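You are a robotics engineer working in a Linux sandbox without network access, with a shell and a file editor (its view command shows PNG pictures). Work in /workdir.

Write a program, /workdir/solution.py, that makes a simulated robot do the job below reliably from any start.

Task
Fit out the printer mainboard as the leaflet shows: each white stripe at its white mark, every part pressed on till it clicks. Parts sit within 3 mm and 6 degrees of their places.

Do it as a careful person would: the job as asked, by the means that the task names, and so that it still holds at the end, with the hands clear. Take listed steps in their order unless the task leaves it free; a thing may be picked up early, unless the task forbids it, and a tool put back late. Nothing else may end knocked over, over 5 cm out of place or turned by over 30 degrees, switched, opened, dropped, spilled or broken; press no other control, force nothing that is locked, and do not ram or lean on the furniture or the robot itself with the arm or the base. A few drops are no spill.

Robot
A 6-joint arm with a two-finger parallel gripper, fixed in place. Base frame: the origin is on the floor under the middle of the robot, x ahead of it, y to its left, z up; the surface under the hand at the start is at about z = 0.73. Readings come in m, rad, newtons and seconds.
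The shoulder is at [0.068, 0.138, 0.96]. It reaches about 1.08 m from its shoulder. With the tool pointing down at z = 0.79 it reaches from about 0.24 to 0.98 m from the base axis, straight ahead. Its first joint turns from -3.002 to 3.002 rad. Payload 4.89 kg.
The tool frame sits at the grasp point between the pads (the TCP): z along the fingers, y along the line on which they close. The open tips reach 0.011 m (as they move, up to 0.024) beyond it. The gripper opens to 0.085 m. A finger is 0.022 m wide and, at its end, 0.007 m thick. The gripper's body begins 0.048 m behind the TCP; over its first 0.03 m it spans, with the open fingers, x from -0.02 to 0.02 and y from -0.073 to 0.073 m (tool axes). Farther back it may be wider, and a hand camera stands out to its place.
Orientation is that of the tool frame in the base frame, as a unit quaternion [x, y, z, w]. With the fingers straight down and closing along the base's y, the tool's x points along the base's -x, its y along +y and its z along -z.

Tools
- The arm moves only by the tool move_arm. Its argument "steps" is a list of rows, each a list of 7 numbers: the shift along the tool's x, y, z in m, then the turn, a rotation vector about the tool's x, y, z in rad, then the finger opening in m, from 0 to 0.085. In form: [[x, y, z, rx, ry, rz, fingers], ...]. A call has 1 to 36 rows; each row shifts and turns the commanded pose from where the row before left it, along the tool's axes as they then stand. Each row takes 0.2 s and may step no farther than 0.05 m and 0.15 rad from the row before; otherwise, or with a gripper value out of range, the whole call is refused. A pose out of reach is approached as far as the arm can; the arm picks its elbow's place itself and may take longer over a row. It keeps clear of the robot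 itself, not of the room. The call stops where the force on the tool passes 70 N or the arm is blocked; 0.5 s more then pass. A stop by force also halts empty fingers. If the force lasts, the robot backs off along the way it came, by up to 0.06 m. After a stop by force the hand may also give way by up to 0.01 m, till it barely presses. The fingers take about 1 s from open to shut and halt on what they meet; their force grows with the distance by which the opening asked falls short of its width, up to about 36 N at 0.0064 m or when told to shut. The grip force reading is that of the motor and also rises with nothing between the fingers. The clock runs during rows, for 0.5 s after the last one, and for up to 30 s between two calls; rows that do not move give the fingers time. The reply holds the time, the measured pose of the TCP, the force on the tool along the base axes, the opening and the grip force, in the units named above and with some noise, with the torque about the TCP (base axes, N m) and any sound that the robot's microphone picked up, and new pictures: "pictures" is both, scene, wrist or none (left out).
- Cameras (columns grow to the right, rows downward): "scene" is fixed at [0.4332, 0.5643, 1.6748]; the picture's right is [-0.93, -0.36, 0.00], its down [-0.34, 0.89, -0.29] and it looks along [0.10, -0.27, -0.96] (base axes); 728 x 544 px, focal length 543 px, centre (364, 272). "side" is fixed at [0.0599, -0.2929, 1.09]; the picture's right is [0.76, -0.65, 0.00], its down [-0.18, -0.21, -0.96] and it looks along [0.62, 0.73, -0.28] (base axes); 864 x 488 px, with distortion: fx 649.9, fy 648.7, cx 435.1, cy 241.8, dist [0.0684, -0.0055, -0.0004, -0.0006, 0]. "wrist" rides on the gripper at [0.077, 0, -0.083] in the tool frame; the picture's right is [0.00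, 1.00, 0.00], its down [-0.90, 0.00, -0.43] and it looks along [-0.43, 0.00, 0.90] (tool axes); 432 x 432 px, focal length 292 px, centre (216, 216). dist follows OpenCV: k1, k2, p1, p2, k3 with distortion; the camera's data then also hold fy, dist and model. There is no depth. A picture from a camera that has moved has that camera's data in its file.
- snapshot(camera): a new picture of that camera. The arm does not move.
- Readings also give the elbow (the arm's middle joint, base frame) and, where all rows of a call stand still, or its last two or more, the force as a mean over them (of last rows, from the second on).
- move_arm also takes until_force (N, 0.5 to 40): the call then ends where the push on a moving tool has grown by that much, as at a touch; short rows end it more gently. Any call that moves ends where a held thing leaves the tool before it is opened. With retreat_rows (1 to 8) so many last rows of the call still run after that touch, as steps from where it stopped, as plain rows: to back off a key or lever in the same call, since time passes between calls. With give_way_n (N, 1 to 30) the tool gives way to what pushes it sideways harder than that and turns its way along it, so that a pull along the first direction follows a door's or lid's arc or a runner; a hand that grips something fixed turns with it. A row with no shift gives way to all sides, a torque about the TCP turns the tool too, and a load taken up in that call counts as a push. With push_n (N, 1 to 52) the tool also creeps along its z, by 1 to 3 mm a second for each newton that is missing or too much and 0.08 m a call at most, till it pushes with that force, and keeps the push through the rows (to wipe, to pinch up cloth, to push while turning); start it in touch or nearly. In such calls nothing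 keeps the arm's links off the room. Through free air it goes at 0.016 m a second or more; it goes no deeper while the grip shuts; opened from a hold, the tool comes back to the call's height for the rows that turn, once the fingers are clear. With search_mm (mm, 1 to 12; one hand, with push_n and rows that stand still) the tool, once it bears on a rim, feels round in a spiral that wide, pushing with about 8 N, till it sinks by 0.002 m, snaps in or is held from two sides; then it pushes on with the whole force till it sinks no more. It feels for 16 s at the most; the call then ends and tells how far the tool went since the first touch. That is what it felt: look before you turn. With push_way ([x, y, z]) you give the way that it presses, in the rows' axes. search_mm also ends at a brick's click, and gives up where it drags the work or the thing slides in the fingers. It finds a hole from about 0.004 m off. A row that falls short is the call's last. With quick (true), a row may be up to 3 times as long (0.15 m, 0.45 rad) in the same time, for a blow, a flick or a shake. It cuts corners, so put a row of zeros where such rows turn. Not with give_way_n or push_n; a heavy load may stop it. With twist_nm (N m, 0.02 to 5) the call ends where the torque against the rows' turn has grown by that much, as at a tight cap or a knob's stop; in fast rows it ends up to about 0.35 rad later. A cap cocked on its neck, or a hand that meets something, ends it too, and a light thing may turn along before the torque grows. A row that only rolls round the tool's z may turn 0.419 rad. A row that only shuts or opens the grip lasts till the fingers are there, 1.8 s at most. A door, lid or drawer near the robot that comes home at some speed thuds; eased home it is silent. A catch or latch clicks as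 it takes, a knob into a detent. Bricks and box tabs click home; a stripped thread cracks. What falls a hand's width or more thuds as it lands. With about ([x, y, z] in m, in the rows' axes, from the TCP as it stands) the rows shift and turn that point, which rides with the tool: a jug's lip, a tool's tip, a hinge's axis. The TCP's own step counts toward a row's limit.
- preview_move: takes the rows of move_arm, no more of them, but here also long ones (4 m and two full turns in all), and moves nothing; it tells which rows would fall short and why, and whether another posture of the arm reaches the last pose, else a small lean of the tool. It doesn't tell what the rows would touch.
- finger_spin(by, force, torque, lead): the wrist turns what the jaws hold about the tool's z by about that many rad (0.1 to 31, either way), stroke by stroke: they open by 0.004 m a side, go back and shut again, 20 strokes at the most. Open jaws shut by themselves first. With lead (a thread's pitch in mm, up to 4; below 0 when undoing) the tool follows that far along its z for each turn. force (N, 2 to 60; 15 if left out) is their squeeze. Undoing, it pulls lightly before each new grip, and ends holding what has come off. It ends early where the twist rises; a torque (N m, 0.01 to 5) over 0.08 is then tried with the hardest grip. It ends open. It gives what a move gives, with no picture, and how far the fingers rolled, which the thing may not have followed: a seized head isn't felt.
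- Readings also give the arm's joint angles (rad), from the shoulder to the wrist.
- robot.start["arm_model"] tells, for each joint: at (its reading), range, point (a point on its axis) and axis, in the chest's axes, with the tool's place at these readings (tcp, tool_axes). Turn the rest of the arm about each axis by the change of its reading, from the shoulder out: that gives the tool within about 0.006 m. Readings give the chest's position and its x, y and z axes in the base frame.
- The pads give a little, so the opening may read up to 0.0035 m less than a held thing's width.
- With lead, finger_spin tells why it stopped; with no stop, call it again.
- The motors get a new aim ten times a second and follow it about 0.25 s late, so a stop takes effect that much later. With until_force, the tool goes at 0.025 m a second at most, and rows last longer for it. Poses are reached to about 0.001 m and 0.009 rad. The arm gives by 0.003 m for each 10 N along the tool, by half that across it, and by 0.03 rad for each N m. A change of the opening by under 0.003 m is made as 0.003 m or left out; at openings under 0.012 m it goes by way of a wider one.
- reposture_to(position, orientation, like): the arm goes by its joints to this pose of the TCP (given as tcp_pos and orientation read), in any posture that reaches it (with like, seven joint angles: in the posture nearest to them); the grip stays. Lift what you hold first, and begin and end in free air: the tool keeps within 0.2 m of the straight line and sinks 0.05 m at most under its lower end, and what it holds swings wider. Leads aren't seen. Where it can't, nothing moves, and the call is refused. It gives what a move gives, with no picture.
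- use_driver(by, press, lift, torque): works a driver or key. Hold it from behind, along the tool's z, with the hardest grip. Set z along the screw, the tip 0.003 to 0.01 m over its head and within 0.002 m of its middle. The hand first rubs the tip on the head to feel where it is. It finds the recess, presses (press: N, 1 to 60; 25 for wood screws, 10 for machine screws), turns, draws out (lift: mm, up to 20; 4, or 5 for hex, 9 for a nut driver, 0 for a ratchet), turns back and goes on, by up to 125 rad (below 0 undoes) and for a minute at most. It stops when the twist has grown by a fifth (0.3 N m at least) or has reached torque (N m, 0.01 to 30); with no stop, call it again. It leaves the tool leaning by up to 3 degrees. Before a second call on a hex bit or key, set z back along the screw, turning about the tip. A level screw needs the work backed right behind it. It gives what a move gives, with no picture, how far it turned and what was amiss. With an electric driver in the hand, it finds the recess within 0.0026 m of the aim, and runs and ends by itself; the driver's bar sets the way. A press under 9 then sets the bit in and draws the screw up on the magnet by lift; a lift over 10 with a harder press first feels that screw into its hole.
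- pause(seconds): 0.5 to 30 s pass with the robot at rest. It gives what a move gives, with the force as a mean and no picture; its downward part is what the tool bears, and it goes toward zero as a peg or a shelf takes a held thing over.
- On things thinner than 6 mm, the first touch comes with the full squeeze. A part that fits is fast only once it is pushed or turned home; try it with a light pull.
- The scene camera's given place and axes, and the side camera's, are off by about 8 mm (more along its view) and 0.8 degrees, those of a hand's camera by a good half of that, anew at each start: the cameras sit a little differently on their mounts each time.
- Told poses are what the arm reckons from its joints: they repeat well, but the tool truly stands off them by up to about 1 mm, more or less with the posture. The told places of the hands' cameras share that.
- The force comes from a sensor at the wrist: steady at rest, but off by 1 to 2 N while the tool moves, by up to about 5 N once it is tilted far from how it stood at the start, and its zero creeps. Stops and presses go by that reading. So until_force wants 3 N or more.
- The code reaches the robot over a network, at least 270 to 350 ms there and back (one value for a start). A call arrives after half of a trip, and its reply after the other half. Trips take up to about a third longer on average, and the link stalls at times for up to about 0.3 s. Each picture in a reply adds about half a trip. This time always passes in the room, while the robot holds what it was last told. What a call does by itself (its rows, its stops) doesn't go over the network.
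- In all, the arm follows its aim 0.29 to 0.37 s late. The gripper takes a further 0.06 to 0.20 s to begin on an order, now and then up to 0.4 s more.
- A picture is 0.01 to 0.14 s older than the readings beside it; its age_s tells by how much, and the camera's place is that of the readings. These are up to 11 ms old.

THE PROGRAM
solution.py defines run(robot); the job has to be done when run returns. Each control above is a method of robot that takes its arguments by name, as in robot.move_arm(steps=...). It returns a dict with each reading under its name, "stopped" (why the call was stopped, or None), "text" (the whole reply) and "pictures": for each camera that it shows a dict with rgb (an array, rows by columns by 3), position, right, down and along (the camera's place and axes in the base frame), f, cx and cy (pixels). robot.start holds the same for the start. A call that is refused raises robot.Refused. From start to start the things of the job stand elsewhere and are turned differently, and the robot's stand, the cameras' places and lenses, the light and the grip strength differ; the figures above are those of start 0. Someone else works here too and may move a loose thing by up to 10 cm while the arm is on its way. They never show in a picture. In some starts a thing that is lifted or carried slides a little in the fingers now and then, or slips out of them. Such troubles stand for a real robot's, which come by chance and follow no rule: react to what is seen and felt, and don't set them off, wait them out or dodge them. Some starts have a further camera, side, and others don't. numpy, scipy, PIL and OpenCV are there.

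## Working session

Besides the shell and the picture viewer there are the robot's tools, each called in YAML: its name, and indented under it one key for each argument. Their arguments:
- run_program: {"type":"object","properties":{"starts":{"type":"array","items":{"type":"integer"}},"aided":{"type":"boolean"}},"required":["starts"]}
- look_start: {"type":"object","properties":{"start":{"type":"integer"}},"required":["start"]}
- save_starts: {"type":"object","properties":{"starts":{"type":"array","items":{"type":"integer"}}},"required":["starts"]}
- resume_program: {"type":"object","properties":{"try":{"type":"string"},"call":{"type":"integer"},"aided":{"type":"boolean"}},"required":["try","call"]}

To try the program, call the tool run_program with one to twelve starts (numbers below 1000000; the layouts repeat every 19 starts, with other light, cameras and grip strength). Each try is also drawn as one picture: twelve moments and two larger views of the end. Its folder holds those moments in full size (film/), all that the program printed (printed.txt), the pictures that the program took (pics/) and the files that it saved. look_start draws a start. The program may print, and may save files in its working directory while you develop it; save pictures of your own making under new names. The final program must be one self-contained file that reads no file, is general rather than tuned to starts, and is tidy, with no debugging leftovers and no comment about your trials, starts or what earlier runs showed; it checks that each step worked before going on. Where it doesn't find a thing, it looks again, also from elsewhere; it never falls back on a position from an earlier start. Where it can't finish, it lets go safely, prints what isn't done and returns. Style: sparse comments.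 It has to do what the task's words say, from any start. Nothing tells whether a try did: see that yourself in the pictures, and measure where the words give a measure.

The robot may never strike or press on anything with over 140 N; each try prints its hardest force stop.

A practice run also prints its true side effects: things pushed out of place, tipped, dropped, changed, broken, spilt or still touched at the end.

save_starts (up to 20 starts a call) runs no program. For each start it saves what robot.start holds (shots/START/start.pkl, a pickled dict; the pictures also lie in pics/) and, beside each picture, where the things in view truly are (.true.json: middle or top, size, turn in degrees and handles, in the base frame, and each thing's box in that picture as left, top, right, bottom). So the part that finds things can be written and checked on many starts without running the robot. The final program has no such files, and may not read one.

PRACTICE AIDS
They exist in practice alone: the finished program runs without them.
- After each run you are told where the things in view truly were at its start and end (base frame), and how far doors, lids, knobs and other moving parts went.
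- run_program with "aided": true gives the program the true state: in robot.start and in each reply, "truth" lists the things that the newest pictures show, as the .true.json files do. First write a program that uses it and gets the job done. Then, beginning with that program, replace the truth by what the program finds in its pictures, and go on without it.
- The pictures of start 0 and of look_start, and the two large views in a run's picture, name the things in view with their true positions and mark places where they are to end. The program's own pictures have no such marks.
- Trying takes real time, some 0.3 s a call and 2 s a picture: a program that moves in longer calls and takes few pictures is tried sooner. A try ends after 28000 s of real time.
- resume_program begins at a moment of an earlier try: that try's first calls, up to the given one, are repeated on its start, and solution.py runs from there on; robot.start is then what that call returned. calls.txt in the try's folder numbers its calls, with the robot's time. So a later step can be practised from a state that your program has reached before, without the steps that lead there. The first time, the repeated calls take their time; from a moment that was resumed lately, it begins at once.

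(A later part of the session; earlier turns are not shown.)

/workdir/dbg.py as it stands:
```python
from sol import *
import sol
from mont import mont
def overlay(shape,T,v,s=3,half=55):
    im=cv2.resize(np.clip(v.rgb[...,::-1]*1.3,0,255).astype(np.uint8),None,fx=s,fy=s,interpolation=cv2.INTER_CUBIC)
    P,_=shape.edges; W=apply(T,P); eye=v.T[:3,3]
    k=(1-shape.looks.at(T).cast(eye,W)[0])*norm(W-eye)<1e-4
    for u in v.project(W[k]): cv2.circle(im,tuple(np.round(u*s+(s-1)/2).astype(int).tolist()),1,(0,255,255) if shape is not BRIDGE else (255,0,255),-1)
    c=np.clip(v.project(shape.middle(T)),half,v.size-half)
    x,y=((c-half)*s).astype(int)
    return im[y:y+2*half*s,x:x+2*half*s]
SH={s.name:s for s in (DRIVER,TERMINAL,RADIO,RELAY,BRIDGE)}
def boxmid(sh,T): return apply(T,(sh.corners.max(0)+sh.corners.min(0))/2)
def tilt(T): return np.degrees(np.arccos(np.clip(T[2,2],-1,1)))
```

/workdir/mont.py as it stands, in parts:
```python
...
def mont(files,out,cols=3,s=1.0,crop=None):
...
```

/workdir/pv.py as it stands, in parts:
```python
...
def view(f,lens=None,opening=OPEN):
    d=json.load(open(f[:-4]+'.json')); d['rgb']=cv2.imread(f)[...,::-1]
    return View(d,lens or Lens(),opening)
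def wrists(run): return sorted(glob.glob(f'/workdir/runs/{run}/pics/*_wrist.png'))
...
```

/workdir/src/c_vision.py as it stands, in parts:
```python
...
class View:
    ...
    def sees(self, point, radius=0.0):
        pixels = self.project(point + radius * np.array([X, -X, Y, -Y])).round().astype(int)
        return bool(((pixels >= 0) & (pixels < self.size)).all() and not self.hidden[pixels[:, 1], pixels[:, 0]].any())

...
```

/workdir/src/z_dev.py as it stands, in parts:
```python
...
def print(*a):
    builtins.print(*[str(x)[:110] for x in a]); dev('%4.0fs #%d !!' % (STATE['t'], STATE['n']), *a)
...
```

```bash
cd /workdir && cat src/g_job.py
```

```text
# ---------------------------------------------------------------- the job

LOOKOUTS = [(0.52, 0.26, 1.05), (0.62, 0.3, 1.1), (0.55, -0.05, 1.08), (0.45, 0.55, 1.08), (0.5, -0.35, 1.08)]
BOARD_VIEWS = [(0.26, 0, 0), (0.24, -75, 0), (0.22, 20, -22), (0.22, 20, 18), (0.24, 115, 0),
               (0.23, 65, 0), (0.22, -30, -15), (0.22, -35, 10), (0.2, 0, 0)]
LEAFLET_VIEWS = [(-0.04, -0.03, 0.27), (0.08, -0.03, 0.27), (0.16, -0.06, 0.3), (-0.12, -0.08, 0.3)]
CLOSE_UPS = [(-55, 0), (55, 0), (0, -22), (125, -18), (-125, -18)]
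SURVEY = [(0.26, 0.12, 0), (0, 0.12, 0), (-0.26, 0.12, 0), (-0.26, -0.05, 0), (0, -0.05, 0), (0.26, -0.05, 0)]
SURVEY_ROUNDS = [(0.0, 1.0), (1.2, 1.0), (-1.2, 1.4)]
TRANSIT_HEIGHT, PRESS, HARD_PRESS, ATTEMPTS = 0.045, 32, 42, 30
LYING_FLAT = (2 * MM, 2 * MM, 0.05 * MM, 1e-3, 1e-3, 0.03)


def sits_at(shape, T, seat, height):
    """Whether a part stands over its seat, the right way round and at most so high."""
    off = inv(seat) @ T
    turned = min(angle_between(off, way) for way in (np.eye(4), HALF_TURN)[:1 + shape.symmetric])
    return norm(off[:2, 3]) < 2.5 * MM and off[2, 3] < height and turned < np.radians(6)


class Job:
    def __init__(self, robot):
        self.arm, self.bench = Arm(robot), None
        # The part in the fingers, its pose in the tool's frame, the grasp, and how it is to lie if put down.
        self.part = self.held = self.grasp = self.rest = None

    # Moving about

    def load(self):
        return self.part.shape.solids.at(self.held) if self.part else Boxes()

    def overhead(self):
        """Obstacles for moves across the bench; they keep above all that may lie on it."""
        blanket = Boxes.from_mm([block(0, 0, 2000, 2000, -100, TRANSIT_HEIGHT / MM)]).at(self.bench.board)
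        return blanket + self.bench.leaflet.grown(8 * MM) + self.bench.cloths.grown(8 * MM)

    def travel(self, goal, picture=False):
        arm, obstacles = self.arm, self.overhead()
        ends = np.array([arm.tool, goal])
        least = min(0, clearance(ends, arm.opening, obstacles, load=self.load(), margin=0.05).min() - MM)
        for back, rise in itertools.product((0, 0.08, 0.16), (0, 0.03, 0.07, 0.13, 0.2)):
            vias = shift(rise * Z - back * unit(ends[:, :3, 3] * (1, 1, 0))) @ ends
            stops = [ends[0], *(vias if back or rise else ()), goal]
            path = np.concatenate([glide(a, b) for a, b in zip(stops, stops[1:])])
            if clearance(path, arm.opening, obstacles, load=self.load(), margin=0.05).min() > max(least, -0.04):
                arm.follow(path, picture)
                return arm.view
        raise Trouble('no free way for the arm')

    def look_at(self, point, distance, yaw=0.0, pitch=0.0, unlike=()):
        """A picture of a point, from as near to the wanted side as there is room and unlike the given views."""
        self.arm.opening = OPEN
        sides = itertools.product(np.radians(np.arange(-150, 151, 15)), np.radians((0, -10, 10, 22)), (0, 0.03, 0.07))
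        sides = sorted(sides, key=lambda side: abs(side[0]) + 2 * abs(side[1]) + 15 * side[2])
        tools = np.array([aiming(point, distance + more, yaw + a, pitch + b) for a, b, more in sides])
        free = clearance(tools, OPEN, self.overhead()) > 2 * MM
        if not free.any():
            raise Trouble('no place to look from')
        new = np.all([angle_between(tools, view.tool) > 0.5 for view in unlike], 0)
        return self.travel(tools[np.argmax(free * (1 + new))], picture=True)

    def withdraw(self):
        """Up from wherever the fingers are, slowly at first."""
        for step, most in ((5 * MM, 15 * MM), (0.02, 0.1), (0.02, 0.1)):
            missing = self.bench.board[2, 3] + 0.075 - self.arm.tool[2, 3]
            if missing > 4 * MM:
                self.arm.go(backed_off(self.arm.tool, min(missing, most)), step)

    # Finding things

    def calibrate_on(self, board):
        """Calibrates the wrist camera on the mainboard. Returns whether enough close looks bore the board out."""
        arm, fits = self.arm, []
        self.bench = Bench(board)
        around = arm.view.mask(SPARES.at(board)) & ~arm.view.mask(MAINBOARD.solids.at(board)) & ~arm.view.hidden
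        grey = np.median(arm.view.rgb[around], 0)
        arm.lens.cast = grey / grey.mean()
        for distance, yaw, pitch in BOARD_VIEWS:
            view = self.look_at(board[:3, 3], distance, *np.radians((yaw, pitch)))
            T, support = fit_board(fits[0][1] if fits else board, view)
            if support > 0.4:
                fits.append((view, T))
            if len(fits) == 5:
                self.bench.board = calibrate(arm.lens, fits[0][1], fits)
                return True
        return False

    def locate_board(self):
        for place in LOOKOUTS:
            self.arm.go(pose(DOWN, place), picture=True)
            board = find_board(self.arm.view)
            if board is not None and self.calibrate_on(board):
                return
        raise Trouble('the mainboard was not found')

    def locate_leaflet(self):
        """Measures the leaflet's stand, to keep clear of it."""
        board, views = self.bench.board, []
        for place in LEAFLET_VIEWS:
            views.append(self.travel(pose(turn(-0.4 * Y) @ DOWN, apply(board, place)), picture=True))
            if len(views) > 1 and (leaflet := find_leaflet(views, board[2, 3] + TABLE_TOP)):
                self.bench.leaflet = leaflet
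                return
        raise Trouble('the leaflet could not be made out')

    def survey(self):
        """Looks over the bench, and again from other sides and farther out while a part is missing."""
        bench = self.bench
        for yaw, spread in SURVEY_ROUNDS:
            for spot in apply(bench.board, np.multiply(SURVEY, spread)):
                with suppress(Trouble):
                    bench.scan(self.look_at(spot, 0.35, yaw))
            if all(bench.unseen(shape) <= 0 for shape in KEY_COLOURS) and not any(map(bench.refuted, bench.loose)):
                return

    def candidate(self, shape):
        """The loose part of this shape to work on next."""
        bench = self.bench

        def trusted():
            parts = [part for part in bench.loose if part.shape is shape]
            listed = parts[:len(parts) + min(bench.unseen(shape), 0)]
            return [part for part in listed if part.sure or bench.refuted(part) < 2]

        def bother(part):
            on_board = bench.floor(part.middle) > bench.board[2, 3] - MM
            return bench.setbacks_at(part.middle) // 2 + bench.refuted(part), not on_board, turns_left(part.T)

        if not trusted():
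            self.survey()
        if not trusted():
            bench.mistakes.clear()
            raise Trouble(f'no {shape.name} was found')
        return min(trusted(), key=bother)

    def examine(self, part, overview=True):
        """Measures the part's pose from close by, and that of its neighbours."""
        bench, shape = self.bench, part.shape
        heading = 0.6 * np.arctan2(part.middle[1], part.middle[0]) + 0.5 * bench.refuted(part)
        if overview:
            bench.scan(self.look_at(part.middle, 0.3, heading))
            alike = [other for other in bench.loose if other.shape is shape and norm(other.middle - part.middle) < 0.13]
            part = min(alike, key=lambda other: norm(other.middle - part.middle), default=part)
        first = np.sign(heading - posture(self.arm.tool)[1][0]) or 1
        views = []
        for yaw, pitch in np.radians(CLOSE_UPS):
            views.append(self.look_at(part.middle, 0.16 + 0.6 * shape.radius, heading + first * yaw, pitch, views))
            if len(views) > 1:
                if all(match(shape, part.T, [view]) < -0.6 for view in views[-2:]):
                    break
                for pictures in (views, views[-2:])[:len(views) - 1]:
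                    T, lead = search(shape, part.middle, pictures, bench.ground, bench.mounted)
                    if lead > (CLEAR_LEAD if len(pictures) < 4 else CLEAR_LEAD / 3):
                        bench.confirm(part, T, pictures)
                        return part
        bench.mistakes.append(Part(shape, part.T))
        bench.forget(part)
        bench.scan(self.look_at(part.middle, 0.33, heading))
        raise Trouble(f'the {shape.name} is not where it was seen')

    # Handling

    def take(self, part, grasp, rest=None):
        """Picks a part up, to set it down like `rest` or else to fit it."""
        arm, bench, shape = self.arm, self.bench, part.shape
        seen_again = bench.setbacks_at(part.middle, 2 * MM)
        arm.opening = grasp.width + grasp.play
        try:
            self.travel(backed_off(part.T @ grasp.tool, HOVER))
            if arm.go(backed_off(part.T @ grasp.tool, 26 * MM), 4 * MM, picture=True, until_force=6):
                raise Trouble(f'something is in the way over the {shape.name}')
            T, support = fit_edges(shape, part.T, [arm.view], LYING_FLAT, reaches=(4, 3, 2, 1.5))
            if support > 0.45 and norm(shape.middle(T) - part.middle) < 3 * MM:
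                part.T = T
            elif not seen_again and not (support > 0.2 and norm(shape.middle(T) - part.middle) < 0.7 * MM):
                raise Trouble(f'the {shape.name} may have been moved')
            goal = part.T @ grasp.tool
            if arm.descend(goal, 4 * MM, 4) > 2 * MM:
                raise Trouble(f'the fingers met something at the {shape.name}')
            arm.grip(grasp.width - 10 * MM, picture=rest is None)
            if not -3.5 * MM < arm.width - grasp.width < 1.5 * MM:
                arm.grip(grasp.width + grasp.play)
                raise Trouble(f'the fingers did not close on the {shape.name}')
        except Trouble:
            part.sure = False
            bench.setbacks.append(part.middle)
            raise
        bench.forget(part)
        self.part, self.grasp, self.rest = part, grasp, shape.rests[0] if rest is None else rest
        self.held = inv(grasp.tool @ shift(apply(inv(goal), arm.tool[:3, 3]) * (1, 0, 1)))
        if rest is None:
            leeway = (2 * MM, 0.3 * MM, 0.05 * MM, 1e-3, 1e-3, 1e-3)
            T, support = fit_edges(shape, arm.tool @ self.held, [arm.view], leeway, arm.tool[:3, :3], reaches=(3, 2, 1.5))
            if support > 0.5:
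                self.held = inv(arm.tool) @ T
        self.withdraw()

    def holding(self):
        return self.part is not None and self.arm.width > self.arm.opening + 4 * MM

    def look_in_hand(self):
        """Follows the part if it has slid down between the fingers. Returns whether its pose is known."""
        shape, view = self.part.shape, self.arm.view
        closing, before = view.tool[:3, 1], view.tool @ self.held
        down = unit(closing * closing[2] - Z)
        axes = np.c_[np.cross(closing, down), closing, down]
        slid, scores = climb(shape, shift(np.arange(0, 16, 3)[:, None] * MM * down) @ before, [view],
                             np.array([0.3 * MM, 0, 2 * MM, 0, 0.15, 0]), 6, 0.7, held=True, axes=axes)
        fits = [fit_edges(shape, T, [view], (0.05 * MM, 0.3 * MM, 2 * MM, 1e-3, swivel, 1e-3), axes, reaches=(3, 2, 1.5))
                for T, swivel in zip([before, *slid[np.argsort(-scores)[:2]]], (1e-3, 0.1, 0.1))]
        T, support = fits[np.argmax([support for _, support in fits] + np.array([0.15, 0, 0]))]
        self.held = inv(view.tool) @ T
        return support > 0.3 and angle_between(T, before) < 0.35 and abs(self.arm.width - self.grasp.width) < 3.5 * MM

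    def carry(self, place, picture=False):
        """Brings the held part to just over a place."""
        self.travel(raised(place @ inv(self.held), HOVER))
        if self.arm.go(raised(place @ inv(self.held), 0.04), 4 * MM, picture=picture, until_force=6):
            raise Trouble(f'the {self.part.shape.name} met something on its way down')
        if not self.holding():
            raise Trouble(f'the {self.part.shape.name} has slipped out of the fingers')

    def release(self, play):
        """Lets go and draws back. Returns the part as it was left."""
        part, part.T, part.sure = self.part, self.arm.tool @ self.held, False
        self.arm.grip(self.arm.width + play)
        self.part = None
        self.bench.sightings.append(part)
        self.bench.sort_out()
        self.withdraw()
        return part

    def put_down(self):
        """Sets the part down on a free spot of the spares board. Returns it as it was left."""
        for last_try in (False, False, True):
            place = choose_place(self.bench, self.part, self.rest, self.grasp)
            if place is None:
                raise Trouble(f'there is no free spot for the {self.part.shape.name}')
            try:
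                self.carry(place)
                if self.arm.descend(raised(place @ inv(self.held), -8 * MM), 15 * MM, 3) < 17 * MM or last_try:
                    return self.release(PLAY[0])
                self.withdraw()
            finally:
                if self.part:
                    self.bench.setbacks.append(place[:3, 3])

    def press_on(self, seat):
        """Presses the held part on and lets go."""
        arm, bench = self.arm, self.bench
        self.carry(seat, picture=True)
        if not self.look_in_hand() and not bench.setbacks_at(seat[:3, 3]):
            bench.setbacks.append(seat[:3, 3])
            raise Trouble(f'the {self.part.shape.name} has shifted in the fingers')
        board, support = fit_edges(MAINBOARD, bench.board, [arm.view], (2 * MM, 2 * MM, 0.05 * MM, 1e-4, 1e-4, 0.01),
                                   cover=bench.mounted + self.load().at(arm.tool))
        if support > 0.3:
            seat = board @ inv(bench.board) @ seat
        arm.clicks = 0
        left = arm.descend(raised(seat @ inv(self.held), -3 * MM), HEADER_HEIGHT + 6 * MM, 4) - 3 * MM
        if left > HEADER_HEIGHT + 5 * MM:
            raise Trouble(f'the {self.part.shape.name} met something over its place')
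        if left < HEADER_HEIGHT - 2 * MM:
            arm.press(PRESS)
        if not arm.clicks:
            arm.press(PRESS, search_mm=4)
        self.release(RELEASE_PLAY)

    def press_from_above(self, part, seat):
        """Presses a part that stands in its place home with the shut fingers. Returns whether it is down."""
        arm, solids = self.arm, part.shape.solids
        tops = solids.frames[:, :3, 3] + solids.halves * Z
        top = tops[tops[:, 2].argmax()]
        tools = np.array([seat @ pose(turn(k * np.pi / 2 * Z) @ DOWN, top + tip(0) * Z) for k in range(4)])
        room = clearance(tools, 0, self.bench.obstacles(part))
        goal = tools[np.where(room > LEAST_ROOM, -abs(posture(tools)[1]), -np.inf).argmax()]
        arm.opening, arm.clicks = 0.0, 0
        self.travel(raised(goal, HOVER))
        if arm.descend(raised(goal, -3 * MM), 12 * MM, 4) < 3 * MM + HEADER_HEIGHT + 3 * MM:
            arm.press(HARD_PRESS)
        down = arm.clicks or arm.tool[2, 3] - goal[2, 3] < 2.5 * MM
        self.withdraw()
        return down

    def seen_in_place(self, shape, seat):
        for yaw in (0.3, -0.9, 1.5):
            view = self.look_at(shape.middle(seat), 0.17 + shape.radius, yaw)
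            T, support = fit_edges(shape, seat, [view], LYING_FLAT, cover=self.bench.mounted)
            if support > 0.35 and sits_at(shape, T, seat, 2 * MM):
                return True
        return False

    def empty_hand(self):
        """After trouble: puts down what is still held, or looks where it fell."""
        if self.holding():
            self.withdraw()
            self.put_down()
        elif self.part:
            spot, self.part = self.part.shape.middle(self.arm.tool @ self.held), None
            self.arm.grip(self.grasp.width + RELEASE_PLAY)
            self.withdraw()
            self.bench.scan(self.look_at(np.r_[spot[:2], self.bench.board[2, 3]], 0.35))
        else:
            self.withdraw()

    def make_room(self, part, seat):
        """Moves away the nearest neighbour of a part, or of its place, that can be got at."""
        bench, around = self.bench, part.solids + part.shape.solids.at(seat)
        bench.setbacks += [part.middle] * 2
        gaps = {other: other.shape.solids.gaps(other.T, around, 0.05).min() for other in bench.loose if other is not part}
        for other in sorted((other for other in gaps if gaps[other] < 0.04), key=gaps.get):
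            other = self.examine(other, overview=False)
            plan = plan_turning(bench, other)
            if plan:
                self.take(other, *plan)
                self.put_down()
                return
        raise Trouble(f'no room to take the {part.shape.name}')

    def advance(self, part, seat, firm):
        """One step toward fitting a measured part. Returns the part, if its place is known, and whether it is on."""
        if sits_at(part.shape, part.T, seat, HEADER_HEIGHT - MM) and self.press_from_above(part, seat):
            return part, True
        if plan := plan_fitting(self.bench, part, seat):
            grasp, end = plan
            self.take(part, grasp)
            self.press_on(end)
            return part, self.arm.clicks > 0 and self.seen_in_place(part.shape, end)
        if plan := plan_turning(self.bench, part, firm):
            self.take(part, *plan)
            return self.put_down(), False
        self.make_room(part, seat)
        return None, False

    def fit(self, shape, seat):
        """Works on until a part of this shape is pressed on in the seat."""
        part = None
        for attempt in range(ATTEMPTS):
            try:
                self.empty_hand()
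                part = self.examine(part, overview=False) if part else self.examine(self.candidate(shape))
                part, done = self.advance(part, seat, FIRM_GRASP - 0.06 * min(attempt, 8))
            except Trouble as trouble:
                print(f'Looking again: {trouble}')
                part, done = None, False
            if done:
                self.bench.fitted.append(Part(shape, seat))
                self.bench.forget(part)
                return
        raise Trouble(f'the {shape.name} could not be fitted')

    def stand_clear(self):
        """Leaves nothing in the fingers and the hand well above the work."""
        with suppress(Trouble):
            self.empty_hand()
        with suppress(Trouble):
            if self.holding():
                self.arm.descend(raised(self.arm.tool, -0.12), 0.12, 3)
                self.release(PLAY[0])
            self.look_at(self.bench.board[:3, 3], 0.3)


def run(robot):
    job = Job(robot)
    try:
        job.locate_board()
        job.locate_leaflet()
        job.survey()
        for shape, x, y in PLACES:
            job.fit(shape, job.bench.board @ shift((x * MM, y * MM, 0)))
        print('All parts are pressed on.')
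    except Exception as trouble:
        left = PLACES[len(job.bench.fitted):] if job.bench else PLACES
        print(f'Stopped: {trouble}. Not fitted:', ', '.join(shape.name for shape, _, _ in left))
    if job.bench:
        job.stand_clear()
```

```bash
cd /workdir && cat src/e_bench.py; cat pv.py; cat mont.py
```

```text
# ---------------------------------------------------------------- what lies on the bench

KEY_COLOURS = {DRIVER: ('blue', 'black'), RELAY: ('blue',), TERMINAL: ('orange',),
               RADIO: ('red', 'black'), BRIDGE: ('yellow',)}
ROUGH_BOARD_HEIGHT, LEAFLET_WIDTH, CLEAR_LEAD = 0.73 - TABLE_TOP, 0.42, 0.08


def blobs(mask, least):
    """The pixels (column, row) of each connected patch of a mask."""
    count, labels, stats, _ = cv2.connectedComponentsWithStats(mask.astype(np.uint8))
    return [np.argwhere(labels == k)[:, ::-1] for k in range(1, count) if stats[k, cv2.CC_STAT_AREA] >= least]


def opened(mask, size):
    disc = cv2.getStructuringElement(cv2.MORPH_ELLIPSE, (size, size))
    return cv2.morphologyEx(mask.astype(np.uint8), cv2.MORPH_OPEN, disc, borderValue=0) > 0


def find_board(view):
    """The mainboard's pose if the picture shows it, else None. Headers and marks tell it from other green things."""
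    green = cv2.morphologyEx((view.colour['green'] > 0.5).astype(np.uint8), cv2.MORPH_CLOSE, np.ones((3, 3)))
    fits = []
    for pixels in blobs(opened(green, 3), 800):
        flat = view.on_plane(pixels, ROUGH_BOARD_HEIGHT)[:, :2]
        middle, size, angle = cv2.minAreaRect(flat.astype(np.float32))
        if 0.14 < max(size) < 0.23 and 0.085 < min(size) < 0.15:
            yaw = np.radians(angle + 90 * (size[0] < size[1]))
            fits += [fit_board(pose(turn(a * Z), (*middle, ROUGH_BOARD_HEIGHT)), view) for a in (yaw, yaw + np.pi)]
    rated = [(support + match(FITTINGS, T, [view]), T) for T, support in fits if match(MAINBOARD, T, [view]) > 0.5]
    score, T = max(rated, key=lambda pair: pair[0], default=(0, None))
    return T if score > 0 else None


def matched_points(a, b):
    """Points in space from the features that two pictures share."""
    sift = cv2.SIFT_create(contrastThreshold=0.02)
    (keys_a, notes_a), (keys_b, notes_b) = [
        sift.detectAndCompute(v.rgb.mean(2).astype(np.uint8), (~v.hidden).astype(np.uint8)) for v in (a, b)]
    if len(keys_a) < 2 or len(keys_b) < 2:
        return np.zeros((0, 3))
    pairs = [m for m, n in cv2.BFMatcher().knnMatch(notes_a, notes_b, k=2) if m.distance < 0.8 * n.distance]
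    u = unit(a.rays(np.reshape([keys_a[m.queryIdx].pt for m in pairs], (-1, 2))))
    v = unit(b.rays(np.reshape([keys_b[m.trainIdx].pt for m in pairs], (-1, 2))))
    base, normal = b.T[:3, 3] - a.T[:3, 3], np.cross(u, v)
    ranges = (np.cross(base, v) * normal).sum(1) / np.maximum(norm(normal) ** 2, 1e-9)
    keep = (abs(unit(normal) @ base) < 2 * MM) & (ranges > 0.08) & (ranges < 0.8)
    return (a.T[:3, 3] + u * ranges[:, None])[keep]


def find_leaflet(views, table):
    """The sloping sheet as a slab with its stand behind it, or None."""
    points = np.vstack([matched_points(a, b) for a, b in zip(views, views[1:])])
    points = points[points[:, 2] > table + 0.02]
    if len(points) < 30:
        return None
    triples = points[np.random.default_rng(0).integers(len(points), size=(400, 3))]
    normals = unit(np.cross(triples[:, 1] - triples[:, 0], triples[:, 2] - triples[:, 0]))
    near = abs(np.einsum('nij,nj->ni', points - triples[:, :1], normals)) < 3 * MM
    near &= ((abs(normals[:, 2]) < 0.9) & (norm(normals) > 0.5))[:, None]
    points = points[near[near.sum(1).argmax()]]
    if len(points) < 25:
        return None
    middle = points.mean(0)
    front = np.linalg.svd(points - middle, full_matrices=False)[2][2]
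    front *= np.sign(front @ (views[0].T[:3, 3] - middle))
    across = unit(np.cross(Z, front))
    frame = pose(np.c_[across, np.cross(front, across), front], middle)
    flat = apply(inv(frame), points)
    low, high = flat.min(0), flat.max(0)
    low[1] = (table - middle[2]) / frame[2, 1]
    for end, way in ((low, -1), (high, 1)):
        for x in end[0] + way * np.arange(0, 0.08, 2 * MM):
            line = apply(frame, np.linspace((x, low[1], 0), (x, high[1], 0), 24))
            paper = [v.colour['metal'][tuple(v.project(p).round().astype(int)[::-1])]
                     for v in views for p in line if v.sees(p)]
            if paper and np.mean(paper) > 0.65:
                end[0] = x
    low[2], high[1:] = -0.15, (high[1] + 0.08, 0)
    unseen = max(LEAFLET_WIDTH - (high[0] - low[0]), 0)
    return Boxes(frame @ shift((low + high) / 2), (high - low) / 2 + unseen * X)


class Part:
    def __init__(self, shape, T, view=None):
        self.shape, self.T, self.sure = shape, T, False
        self.eye, self.evidence = self.middle + Z, 0.0
        if view:
            self.eye, self.evidence = view.T[:3, 3], agreement(shape, T, [view])[0][0] * view.pixel_area(self.middle)

    @property
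    def middle(self):
        return self.shape.middle(self.T)

    @property
    def solids(self):
        return self.shape.solids.at(self.T)

    def shown_in(self, view):
        return view.sees(self.middle, min(0.7 * self.shape.radius, 15 * MM))

    def overlaps(self, other):
        """Whether the other part takes this one's room, or stood where this one was sighted."""
        hidden = not self.sure and other.solids.grown(2 * MM).cast(self.eye, self.middle)[0][0] < 1
        return hidden or self.shape.solids.gaps(self.T, other.solids).min() < -5 * MM


class Bench:
    def __init__(self, board):
        self.board, self.leaflet, self.cloths = board, Boxes(), Boxes()
        self.sightings, self.loose, self.fitted = [], [], []
        self.setbacks, self.mistakes = [], []

    @property
    def ground(self):
        return (TABLE + SPARES + MAINBOARD.solids).at(self.board)

    @property
    def mounted(self):
        return sum((part.solids for part in self.fitted), Boxes())

    def things(self, but=None):
        """All that stands on the table and the spares board, with margins."""
        loose = [part.solids.grown(1.5 * MM if part.sure else 5 * MM) for part in self.loose if part is not but]
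        fixed = MAINBOARD.solids.at(self.board) + self.mounted + self.leaflet.grown((10 * MM, 0, 2 * MM)) + self.cloths
        return sum(loose, fixed)

    def obstacles(self, but=None):
        return (TABLE + SPARES).at(self.board) + self.things(but)

    def floor(self, point):
        """Height of the table, the spares board or the mainboard under a point."""
        top = point + Z
        return max(top[2] - 2 * self.ground[:3].cast(top, point - Z)[0][0], self.board[2, 3] + TABLE_TOP)

    def on_floor(self, view, pixel, height):
        rough = view.on_plane(pixel, self.board[2, 3] + SPARES_TOP + height)
        return view.on_plane(pixel, self.floor(rough) + height)

    def sketch(self, shape, point, view):
        """The likeliest way in which a part of this shape lies near a point, from one picture."""
        poses = shift((*point[:2], self.floor(point))) @ lying(shape, 18)
        swivel = min(4 * MM / shape.radius, 0.15)
        poses, scores = climb(shape, poses, [view], np.array([7 * MM, 7 * MM, 0, 0, 0, max(swivel, 0.1)]), 4, 2, 12)
        poses, _ = distinct(shape, poses, scores, 6, 0.5)
        poses, scores = climb(shape, poses, [view], np.array([3 * MM, 3 * MM, 0, swivel, swivel, swivel]), 6, 0.7)
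        return Part(shape, poses[scores.argmax()], view)

    def seeds(self, view, colour, free):
        scale = view.pixel_area(view.on_plane(view.mid, self.board[2, 3]))
        mask = opened((view.colour[colour] > 0.55) & free, 5 if colour == 'black' else 2)
        patches = blobs(mask, (120 if colour == 'black' else 25) * MM ** 2 / scale)
        points = [self.on_floor(view, pixels.mean(0), 22 * MM if colour == 'yellow' else 11 * MM) for pixels in patches]
        if colour == 'yellow':
            ends = list(points)
            points += [(a + b) / 2 for a, b in itertools.combinations(ends, 2) if 0.07 < norm(a - b) < 0.2]
            for point, pixels in zip(ends, patches):
                along = np.linalg.svd(view.on_plane(pixels, point[2]) - point, full_matrices=False)[2][0]
                points += [point + along * 55 * MM, point - along * 55 * MM]
        return [point for point in points if SPARES.at(self.board).distance(point)[0] < 0.2]

    def spot_cloths(self, view):
        table = self.board[2, 3] + TABLE_TOP
        scale, in_front = view.pixel_area(view.on_plane(view.mid, table)) ** 0.5, ~view.mask(self.leaflet)
        for colour, width in (('pink', 15 * MM), ('straw', 40 * MM)):
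            tinted = (view.colour[colour] > 0.5) & in_front
            cores = opened(tinted, int(width / scale) | 1)
            for pixels in blobs(tinted, 100):
                if cores[pixels[:, 1], pixels[:, 0]].any():
                    flat = np.r_[view.on_plane(pixels, table + 0.02), view.on_plane(pixels, table + 0.04)][:, :2]
                    middle, size, angle = cv2.minAreaRect(flat.astype(np.float32))
                    frame = pose(turn(np.radians(angle) * Z), (*middle, table))
                    yield Boxes(frame, (size[0] / 2, size[1] / 2, 0.065)), pixels

    def scan(self, view):
        """Brings the list of loose parts up to date with a picture."""
        free = ~view.hidden & ~view.mask(self.leaflet + self.mounted.grown(2 * MM))
        for box, pixels in self.spot_cloths(view):
            free[pixels[:, 1], pixels[:, 0]] = False
            if self.cloths.distance(box.corners()[0]).max() > 0.02:
                self.cloths += box
        known = []
        for part in self.sightings:
            score = match(part.shape, part.T, [view]) if part.shown_in(view) else 1.0
            part.sure &= score > 0.25
            if score > -0.25:
                known.append(part)
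        fresh = []
        for colour in ('yellow', 'orange', 'red', 'blue', 'black'):
            if colour == 'black':
                free &= ~view.mask(MAINBOARD.solids.at(self.board).grown(2 * MM))
                free &= ~view.mask(sum((part.solids for part in known + fresh), Boxes()).grown(3 * MM))
            for point in self.seeds(view, colour, free):
                found = [self.sketch(shape, point, view) for shape, keys in KEY_COLOURS.items() if colour in keys]
                fresh += [part for part in found if part.shown_in(view) and match(part.shape, part.T, [view]) > 0.2]
        self.sightings = known + fresh
        self.sort_out()

    def unseen(self, shape):
        """How many of the listed parts of this shape are neither fitted nor known to lie somewhere."""
        return sum(kind is shape for kind, _, _ in PLACES) - sum(part.shape is shape for part in self.loose + self.fitted)

    def setbacks_at(self, point, within=0.015):
        return sum(norm(point - spot) < within for spot in self.setbacks)

    def refuted(self, part):
        """How often a close look has failed to find such a part there."""
        return sum(other.shape is part.shape and norm(other.middle - part.middle) < 0.02 for other in self.mistakes)

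    def credit(self, part):
        """The weight of a sighting. The bridge's fan also passes for the black underside of a smaller part."""
        return part.evidence * (3 if part.shape is BRIDGE else 1) / 4 ** self.refuted(part)

    def sort_out(self):
        """Picks the loose parts from the sightings, first as many of each kind as the leaflet lists."""
        self.sightings.sort(key=lambda part: (part.sure, self.credit(part)), reverse=True)
        self.loose = []
        for listed_only in (True, False):
            for part in self.sightings:
                wanted = self.unseen(part.shape) > 0 or not listed_only
                if wanted and not any(part is other or part.overlaps(other) for other in self.loose + self.fitted):
                    self.loose.append(part)
        self.sightings = [part for part in self.sightings if part in self.loose or not any(
            other.shape is part.shape and part.overlaps(other) for other in self.loose)]

    def forget(self, part):
        self.sightings = [other for other in self.sightings if other is not part and not other.overlaps(part)]
        self.sort_out()

    def confirm(self, part, T, views):
        """Takes in the measured pose of a part, and measures its neighbours in the same pictures."""
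        part.T, part.sure = T, True
        self.settle(part, views)
        for other in self.loose:
            near = other.solids.distance(part.middle)[0] < part.shape.radius + 0.04
            if near and not other.sure and sum(other.shown_in(view) for view in views) > 1:
                T, lead = search(other.shape, other.middle, views, self.ground)
                if lead > CLEAR_LEAD and not Part(other.shape, T).overlaps(part):
                    other.T, other.sure = T, True
        self.sort_out()

    def settle(self, part, views):
        """Sets a part that lies nearly flat exactly on its face."""
        shape, T = part.shape, part.T
        for rest in shape.rests:
            level = nudged(T, np.r_[0, 0, 0, swing(T[:3, :3] @ rest[2, :3], Z)], shape.centre)
            corners = apply(level, shape.corners)
            drop = corners[:, 2].min() - self.floor(part.middle)
            if angle_between(level, T) < np.radians(5) and abs(drop) < 3 * MM:
                leeway = (0.01, 0.01, 0.02 * MM, 1e-4, 1e-4, 0.3)
                part.T, _ = fit_edges(shape, raised(level, -drop), views, leeway, reaches=(3, 2, 1.5))
                return


from dbg import *
import json,glob,os,pickle
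np.set_printoptions(precision=1,suppress=True,linewidth=220)
def view(f,lens=None,opening=OPEN):
    d=json.load(open(f[:-4]+'.json')); d['rgb']=cv2.imread(f)[...,::-1]
    return View(d,lens or Lens(),opening)
def wrists(run): return sorted(glob.glob(f'/workdir/runs/{run}/pics/*_wrist.png'))
RUNS=sorted(os.path.basename(p) for p in glob.glob('/workdir/runs/0*') if os.path.basename(p)[:3]>='007')
import sys,cv2,numpy as np
def mont(files,out,cols=3,s=1.0,crop=None):
    ims=[cv2.imread(f) if isinstance(f,str) else f for f in files]
    if crop: ims=[i[crop[1]:crop[3],crop[0]:crop[2]] for i in ims]
    ims=[cv2.resize(i,None,fx=s,fy=s,interpolation=cv2.INTER_CUBIC) for i in ims]
    h=max(i.shape[0] for i in ims);w=max(i.shape[1] for i in ims)
    rows=(len(ims)+cols-1)//cols
    M=np.zeros((rows*h,cols*w,3),np.uint8)
    for k,i in enumerate(ims): M[k//cols*h:k//cols*h+i.shape[0],k%cols*w:k%cols*w+i.shape[1]]=i
    cv2.imwrite(out,M)
if __name__=='__main__':
    mont(sys.argv[4:],sys.argv[1],int(sys.argv[2]),float(sys.argv[3]))
```

View /workdir/runs/013_start771340/film.png

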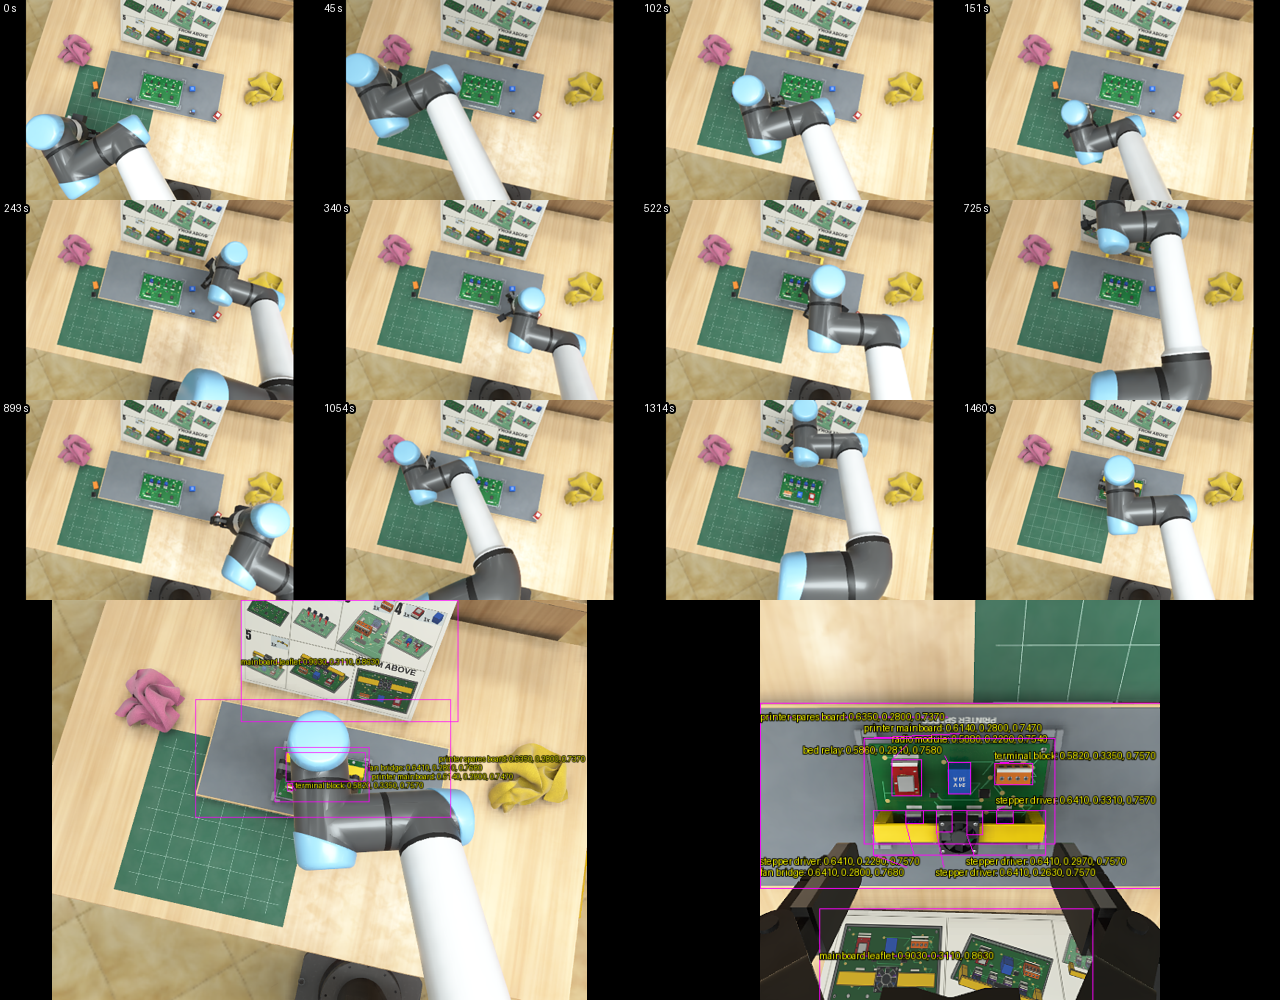

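```bash
cd /workdir && cut -c1-170 runs/013_start771340/calls.txt | grep -n -i -E "left the tool|stopped" | head; wc -l runs/013_start771340/calls.txt; head -c 1500 runs/013_start771340/calls.txt; ls runs/013_start771340/pics | head -20
```

```text
468 runs/013_start771340/calls.txt
1 2.6 s move_arm
2 8.0 s move_arm
3 11.8 s move_arm
4 16.9 s move_arm
5 19.8 s move_arm
6 24.6 s move_arm
7 30.2 s move_arm
8 32.3 s move_arm
9 35.1 s move_arm
10 38.7 s move_arm
11 42.0 s move_arm
12 45.1 s move_arm
13 48.4 s move_arm
14 51.8 s move_arm
15 55.5 s move_arm
16 59.1 s move_arm
17 62.5 s move_arm
18 65.5 s move_arm
19 68.5 s move_arm
20 72.1 s move_arm
21 77.8 s move_arm
22 81.5 s move_arm
23 85.4 s move_arm
24 89.0 s move_arm
25 92.9 s move_arm
26 96.8 s move_arm
27 101.6 s move_arm
28 105.1 s move_arm
29 109.6 s move_arm
30 118.5 s move_arm
31 122.2 s move_arm
32 124.6 s move_arm
33 126.3 s move_arm
34 127.9 s move_arm
35 129.5 s move_arm
36 130.8 s move_arm
37 134.5 s move_arm
38 136.0 s move_arm
39 140.6 s move_arm
40 143.4 s move_arm
41 146.8 s move_arm
42 151.3 s move_arm
43 155.5 s move_arm
44 159.1 s move_arm
45 161.4 s move_arm
46 163.2 s move_arm
47 165.0 s move_arm
48 166.9 s move_arm
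49 168.5 s move_arm
50 170.6 s move_arm
51 173.6 s move_arm
52 176.5 s move_arm
53 179.8 s move_arm
54 183.0 s move_arm
55 185.0 s move_arm
56 186.5 s move_arm
57 188.1 s move_arm
58 189.4 s move_arm
59 191.4 s move_arm
60 194.0 s move_arm
61 197.7 s move_arm
62 202.2 s move_arm
63 208.4 s move_arm
64 212.0 s move_arm
65 214.3 s move_arm
66 216.1 s move_arm
67 217.7 s move_arm
68 219.3 s move_arm
69 220.6 s move_arm
70 222.8 s move_arm
71 225.3 s move_arm
72 228.1 s move_arm
73 231.1 s move_arm
74 232.7 s move_arm
75 234.4 s move_arm
76 235.8 s move_arm
77 238.3 s move_a000_scene.json
000_scene.png
000_side.json
000_side.png
000_wrist.json
000_wrist.png
001_wrist.json
001_wrist.png
002_wrist.json
002_wrist.png
004_wrist.json
004_wrist.png
005_wrist.json
005_wrist.png
007_wrist.json
007_wrist.png
008_wrist.json
008_wrist.png
010_wrist.json
010_wrist.png
```

```bash
cd /workdir && cat > t_771.py <<'E'
from pv import *
from mont import mont
run='013_start771340'
im=[cv2.imread(f'runs/{run}/film/{n}') for n in ('00_0s.png','05_340s.png','08_899s.png','09_1054s.png')]
print(im[0].shape)
mont(im,'/workdir/m1.png',2,3.0,(140,170,340,330))
fs=wrists(run)
p=np.array([0.60,0.50,0.74])
sel=[]
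for f in fs:
    v=view(f)
    if v.sees(p,0.02): sel.append(f)
print(len(fs),len(sel),[os.path.basename(f)[:3] for f in sel])
E
python3 t_771.py; cat runs/013_start771340/pics/000_wrist.json | head -30; ls runs/013_start771340/pics | grep true
```

```text
(400, 640, 3)
251 90 ['000', '001', '010', '016', '017', '019', '025', '026', '028', '036', '037', '040', '043', '057', '058', '188', '189', '190', '195', '196', '197', '203', '204', '209', '210', '211', '215', '216', '217', '223', '224', '229', '230', '231', '235', '236', '237', '243', '244', '249', '250', '251', '255', '256', '257', '263', '264', '268', '270', '271', '275', '276', '277', '283', '284', '305', '306', '307', '311', '312', '313', '319', '320', '324', '325', '326', '331', '332', '333', '338', '339', '341', '343', '344', '346', '360', '361', '363', '376', '377', '380', '383', '396', '398', '401', '414', '415', '417', '420', '433']
{"position": [0.286, 0.489, 1.0611], "right": [-0.0005, 1.0, -0.0004], "down": [0.9031, 0.0006, 0.4295], "along": [0.4295, -0.0001, -0.9031], "f": 291.9, "cx": 216.0, "cy": 216.0, "age_s": 0.029}
```

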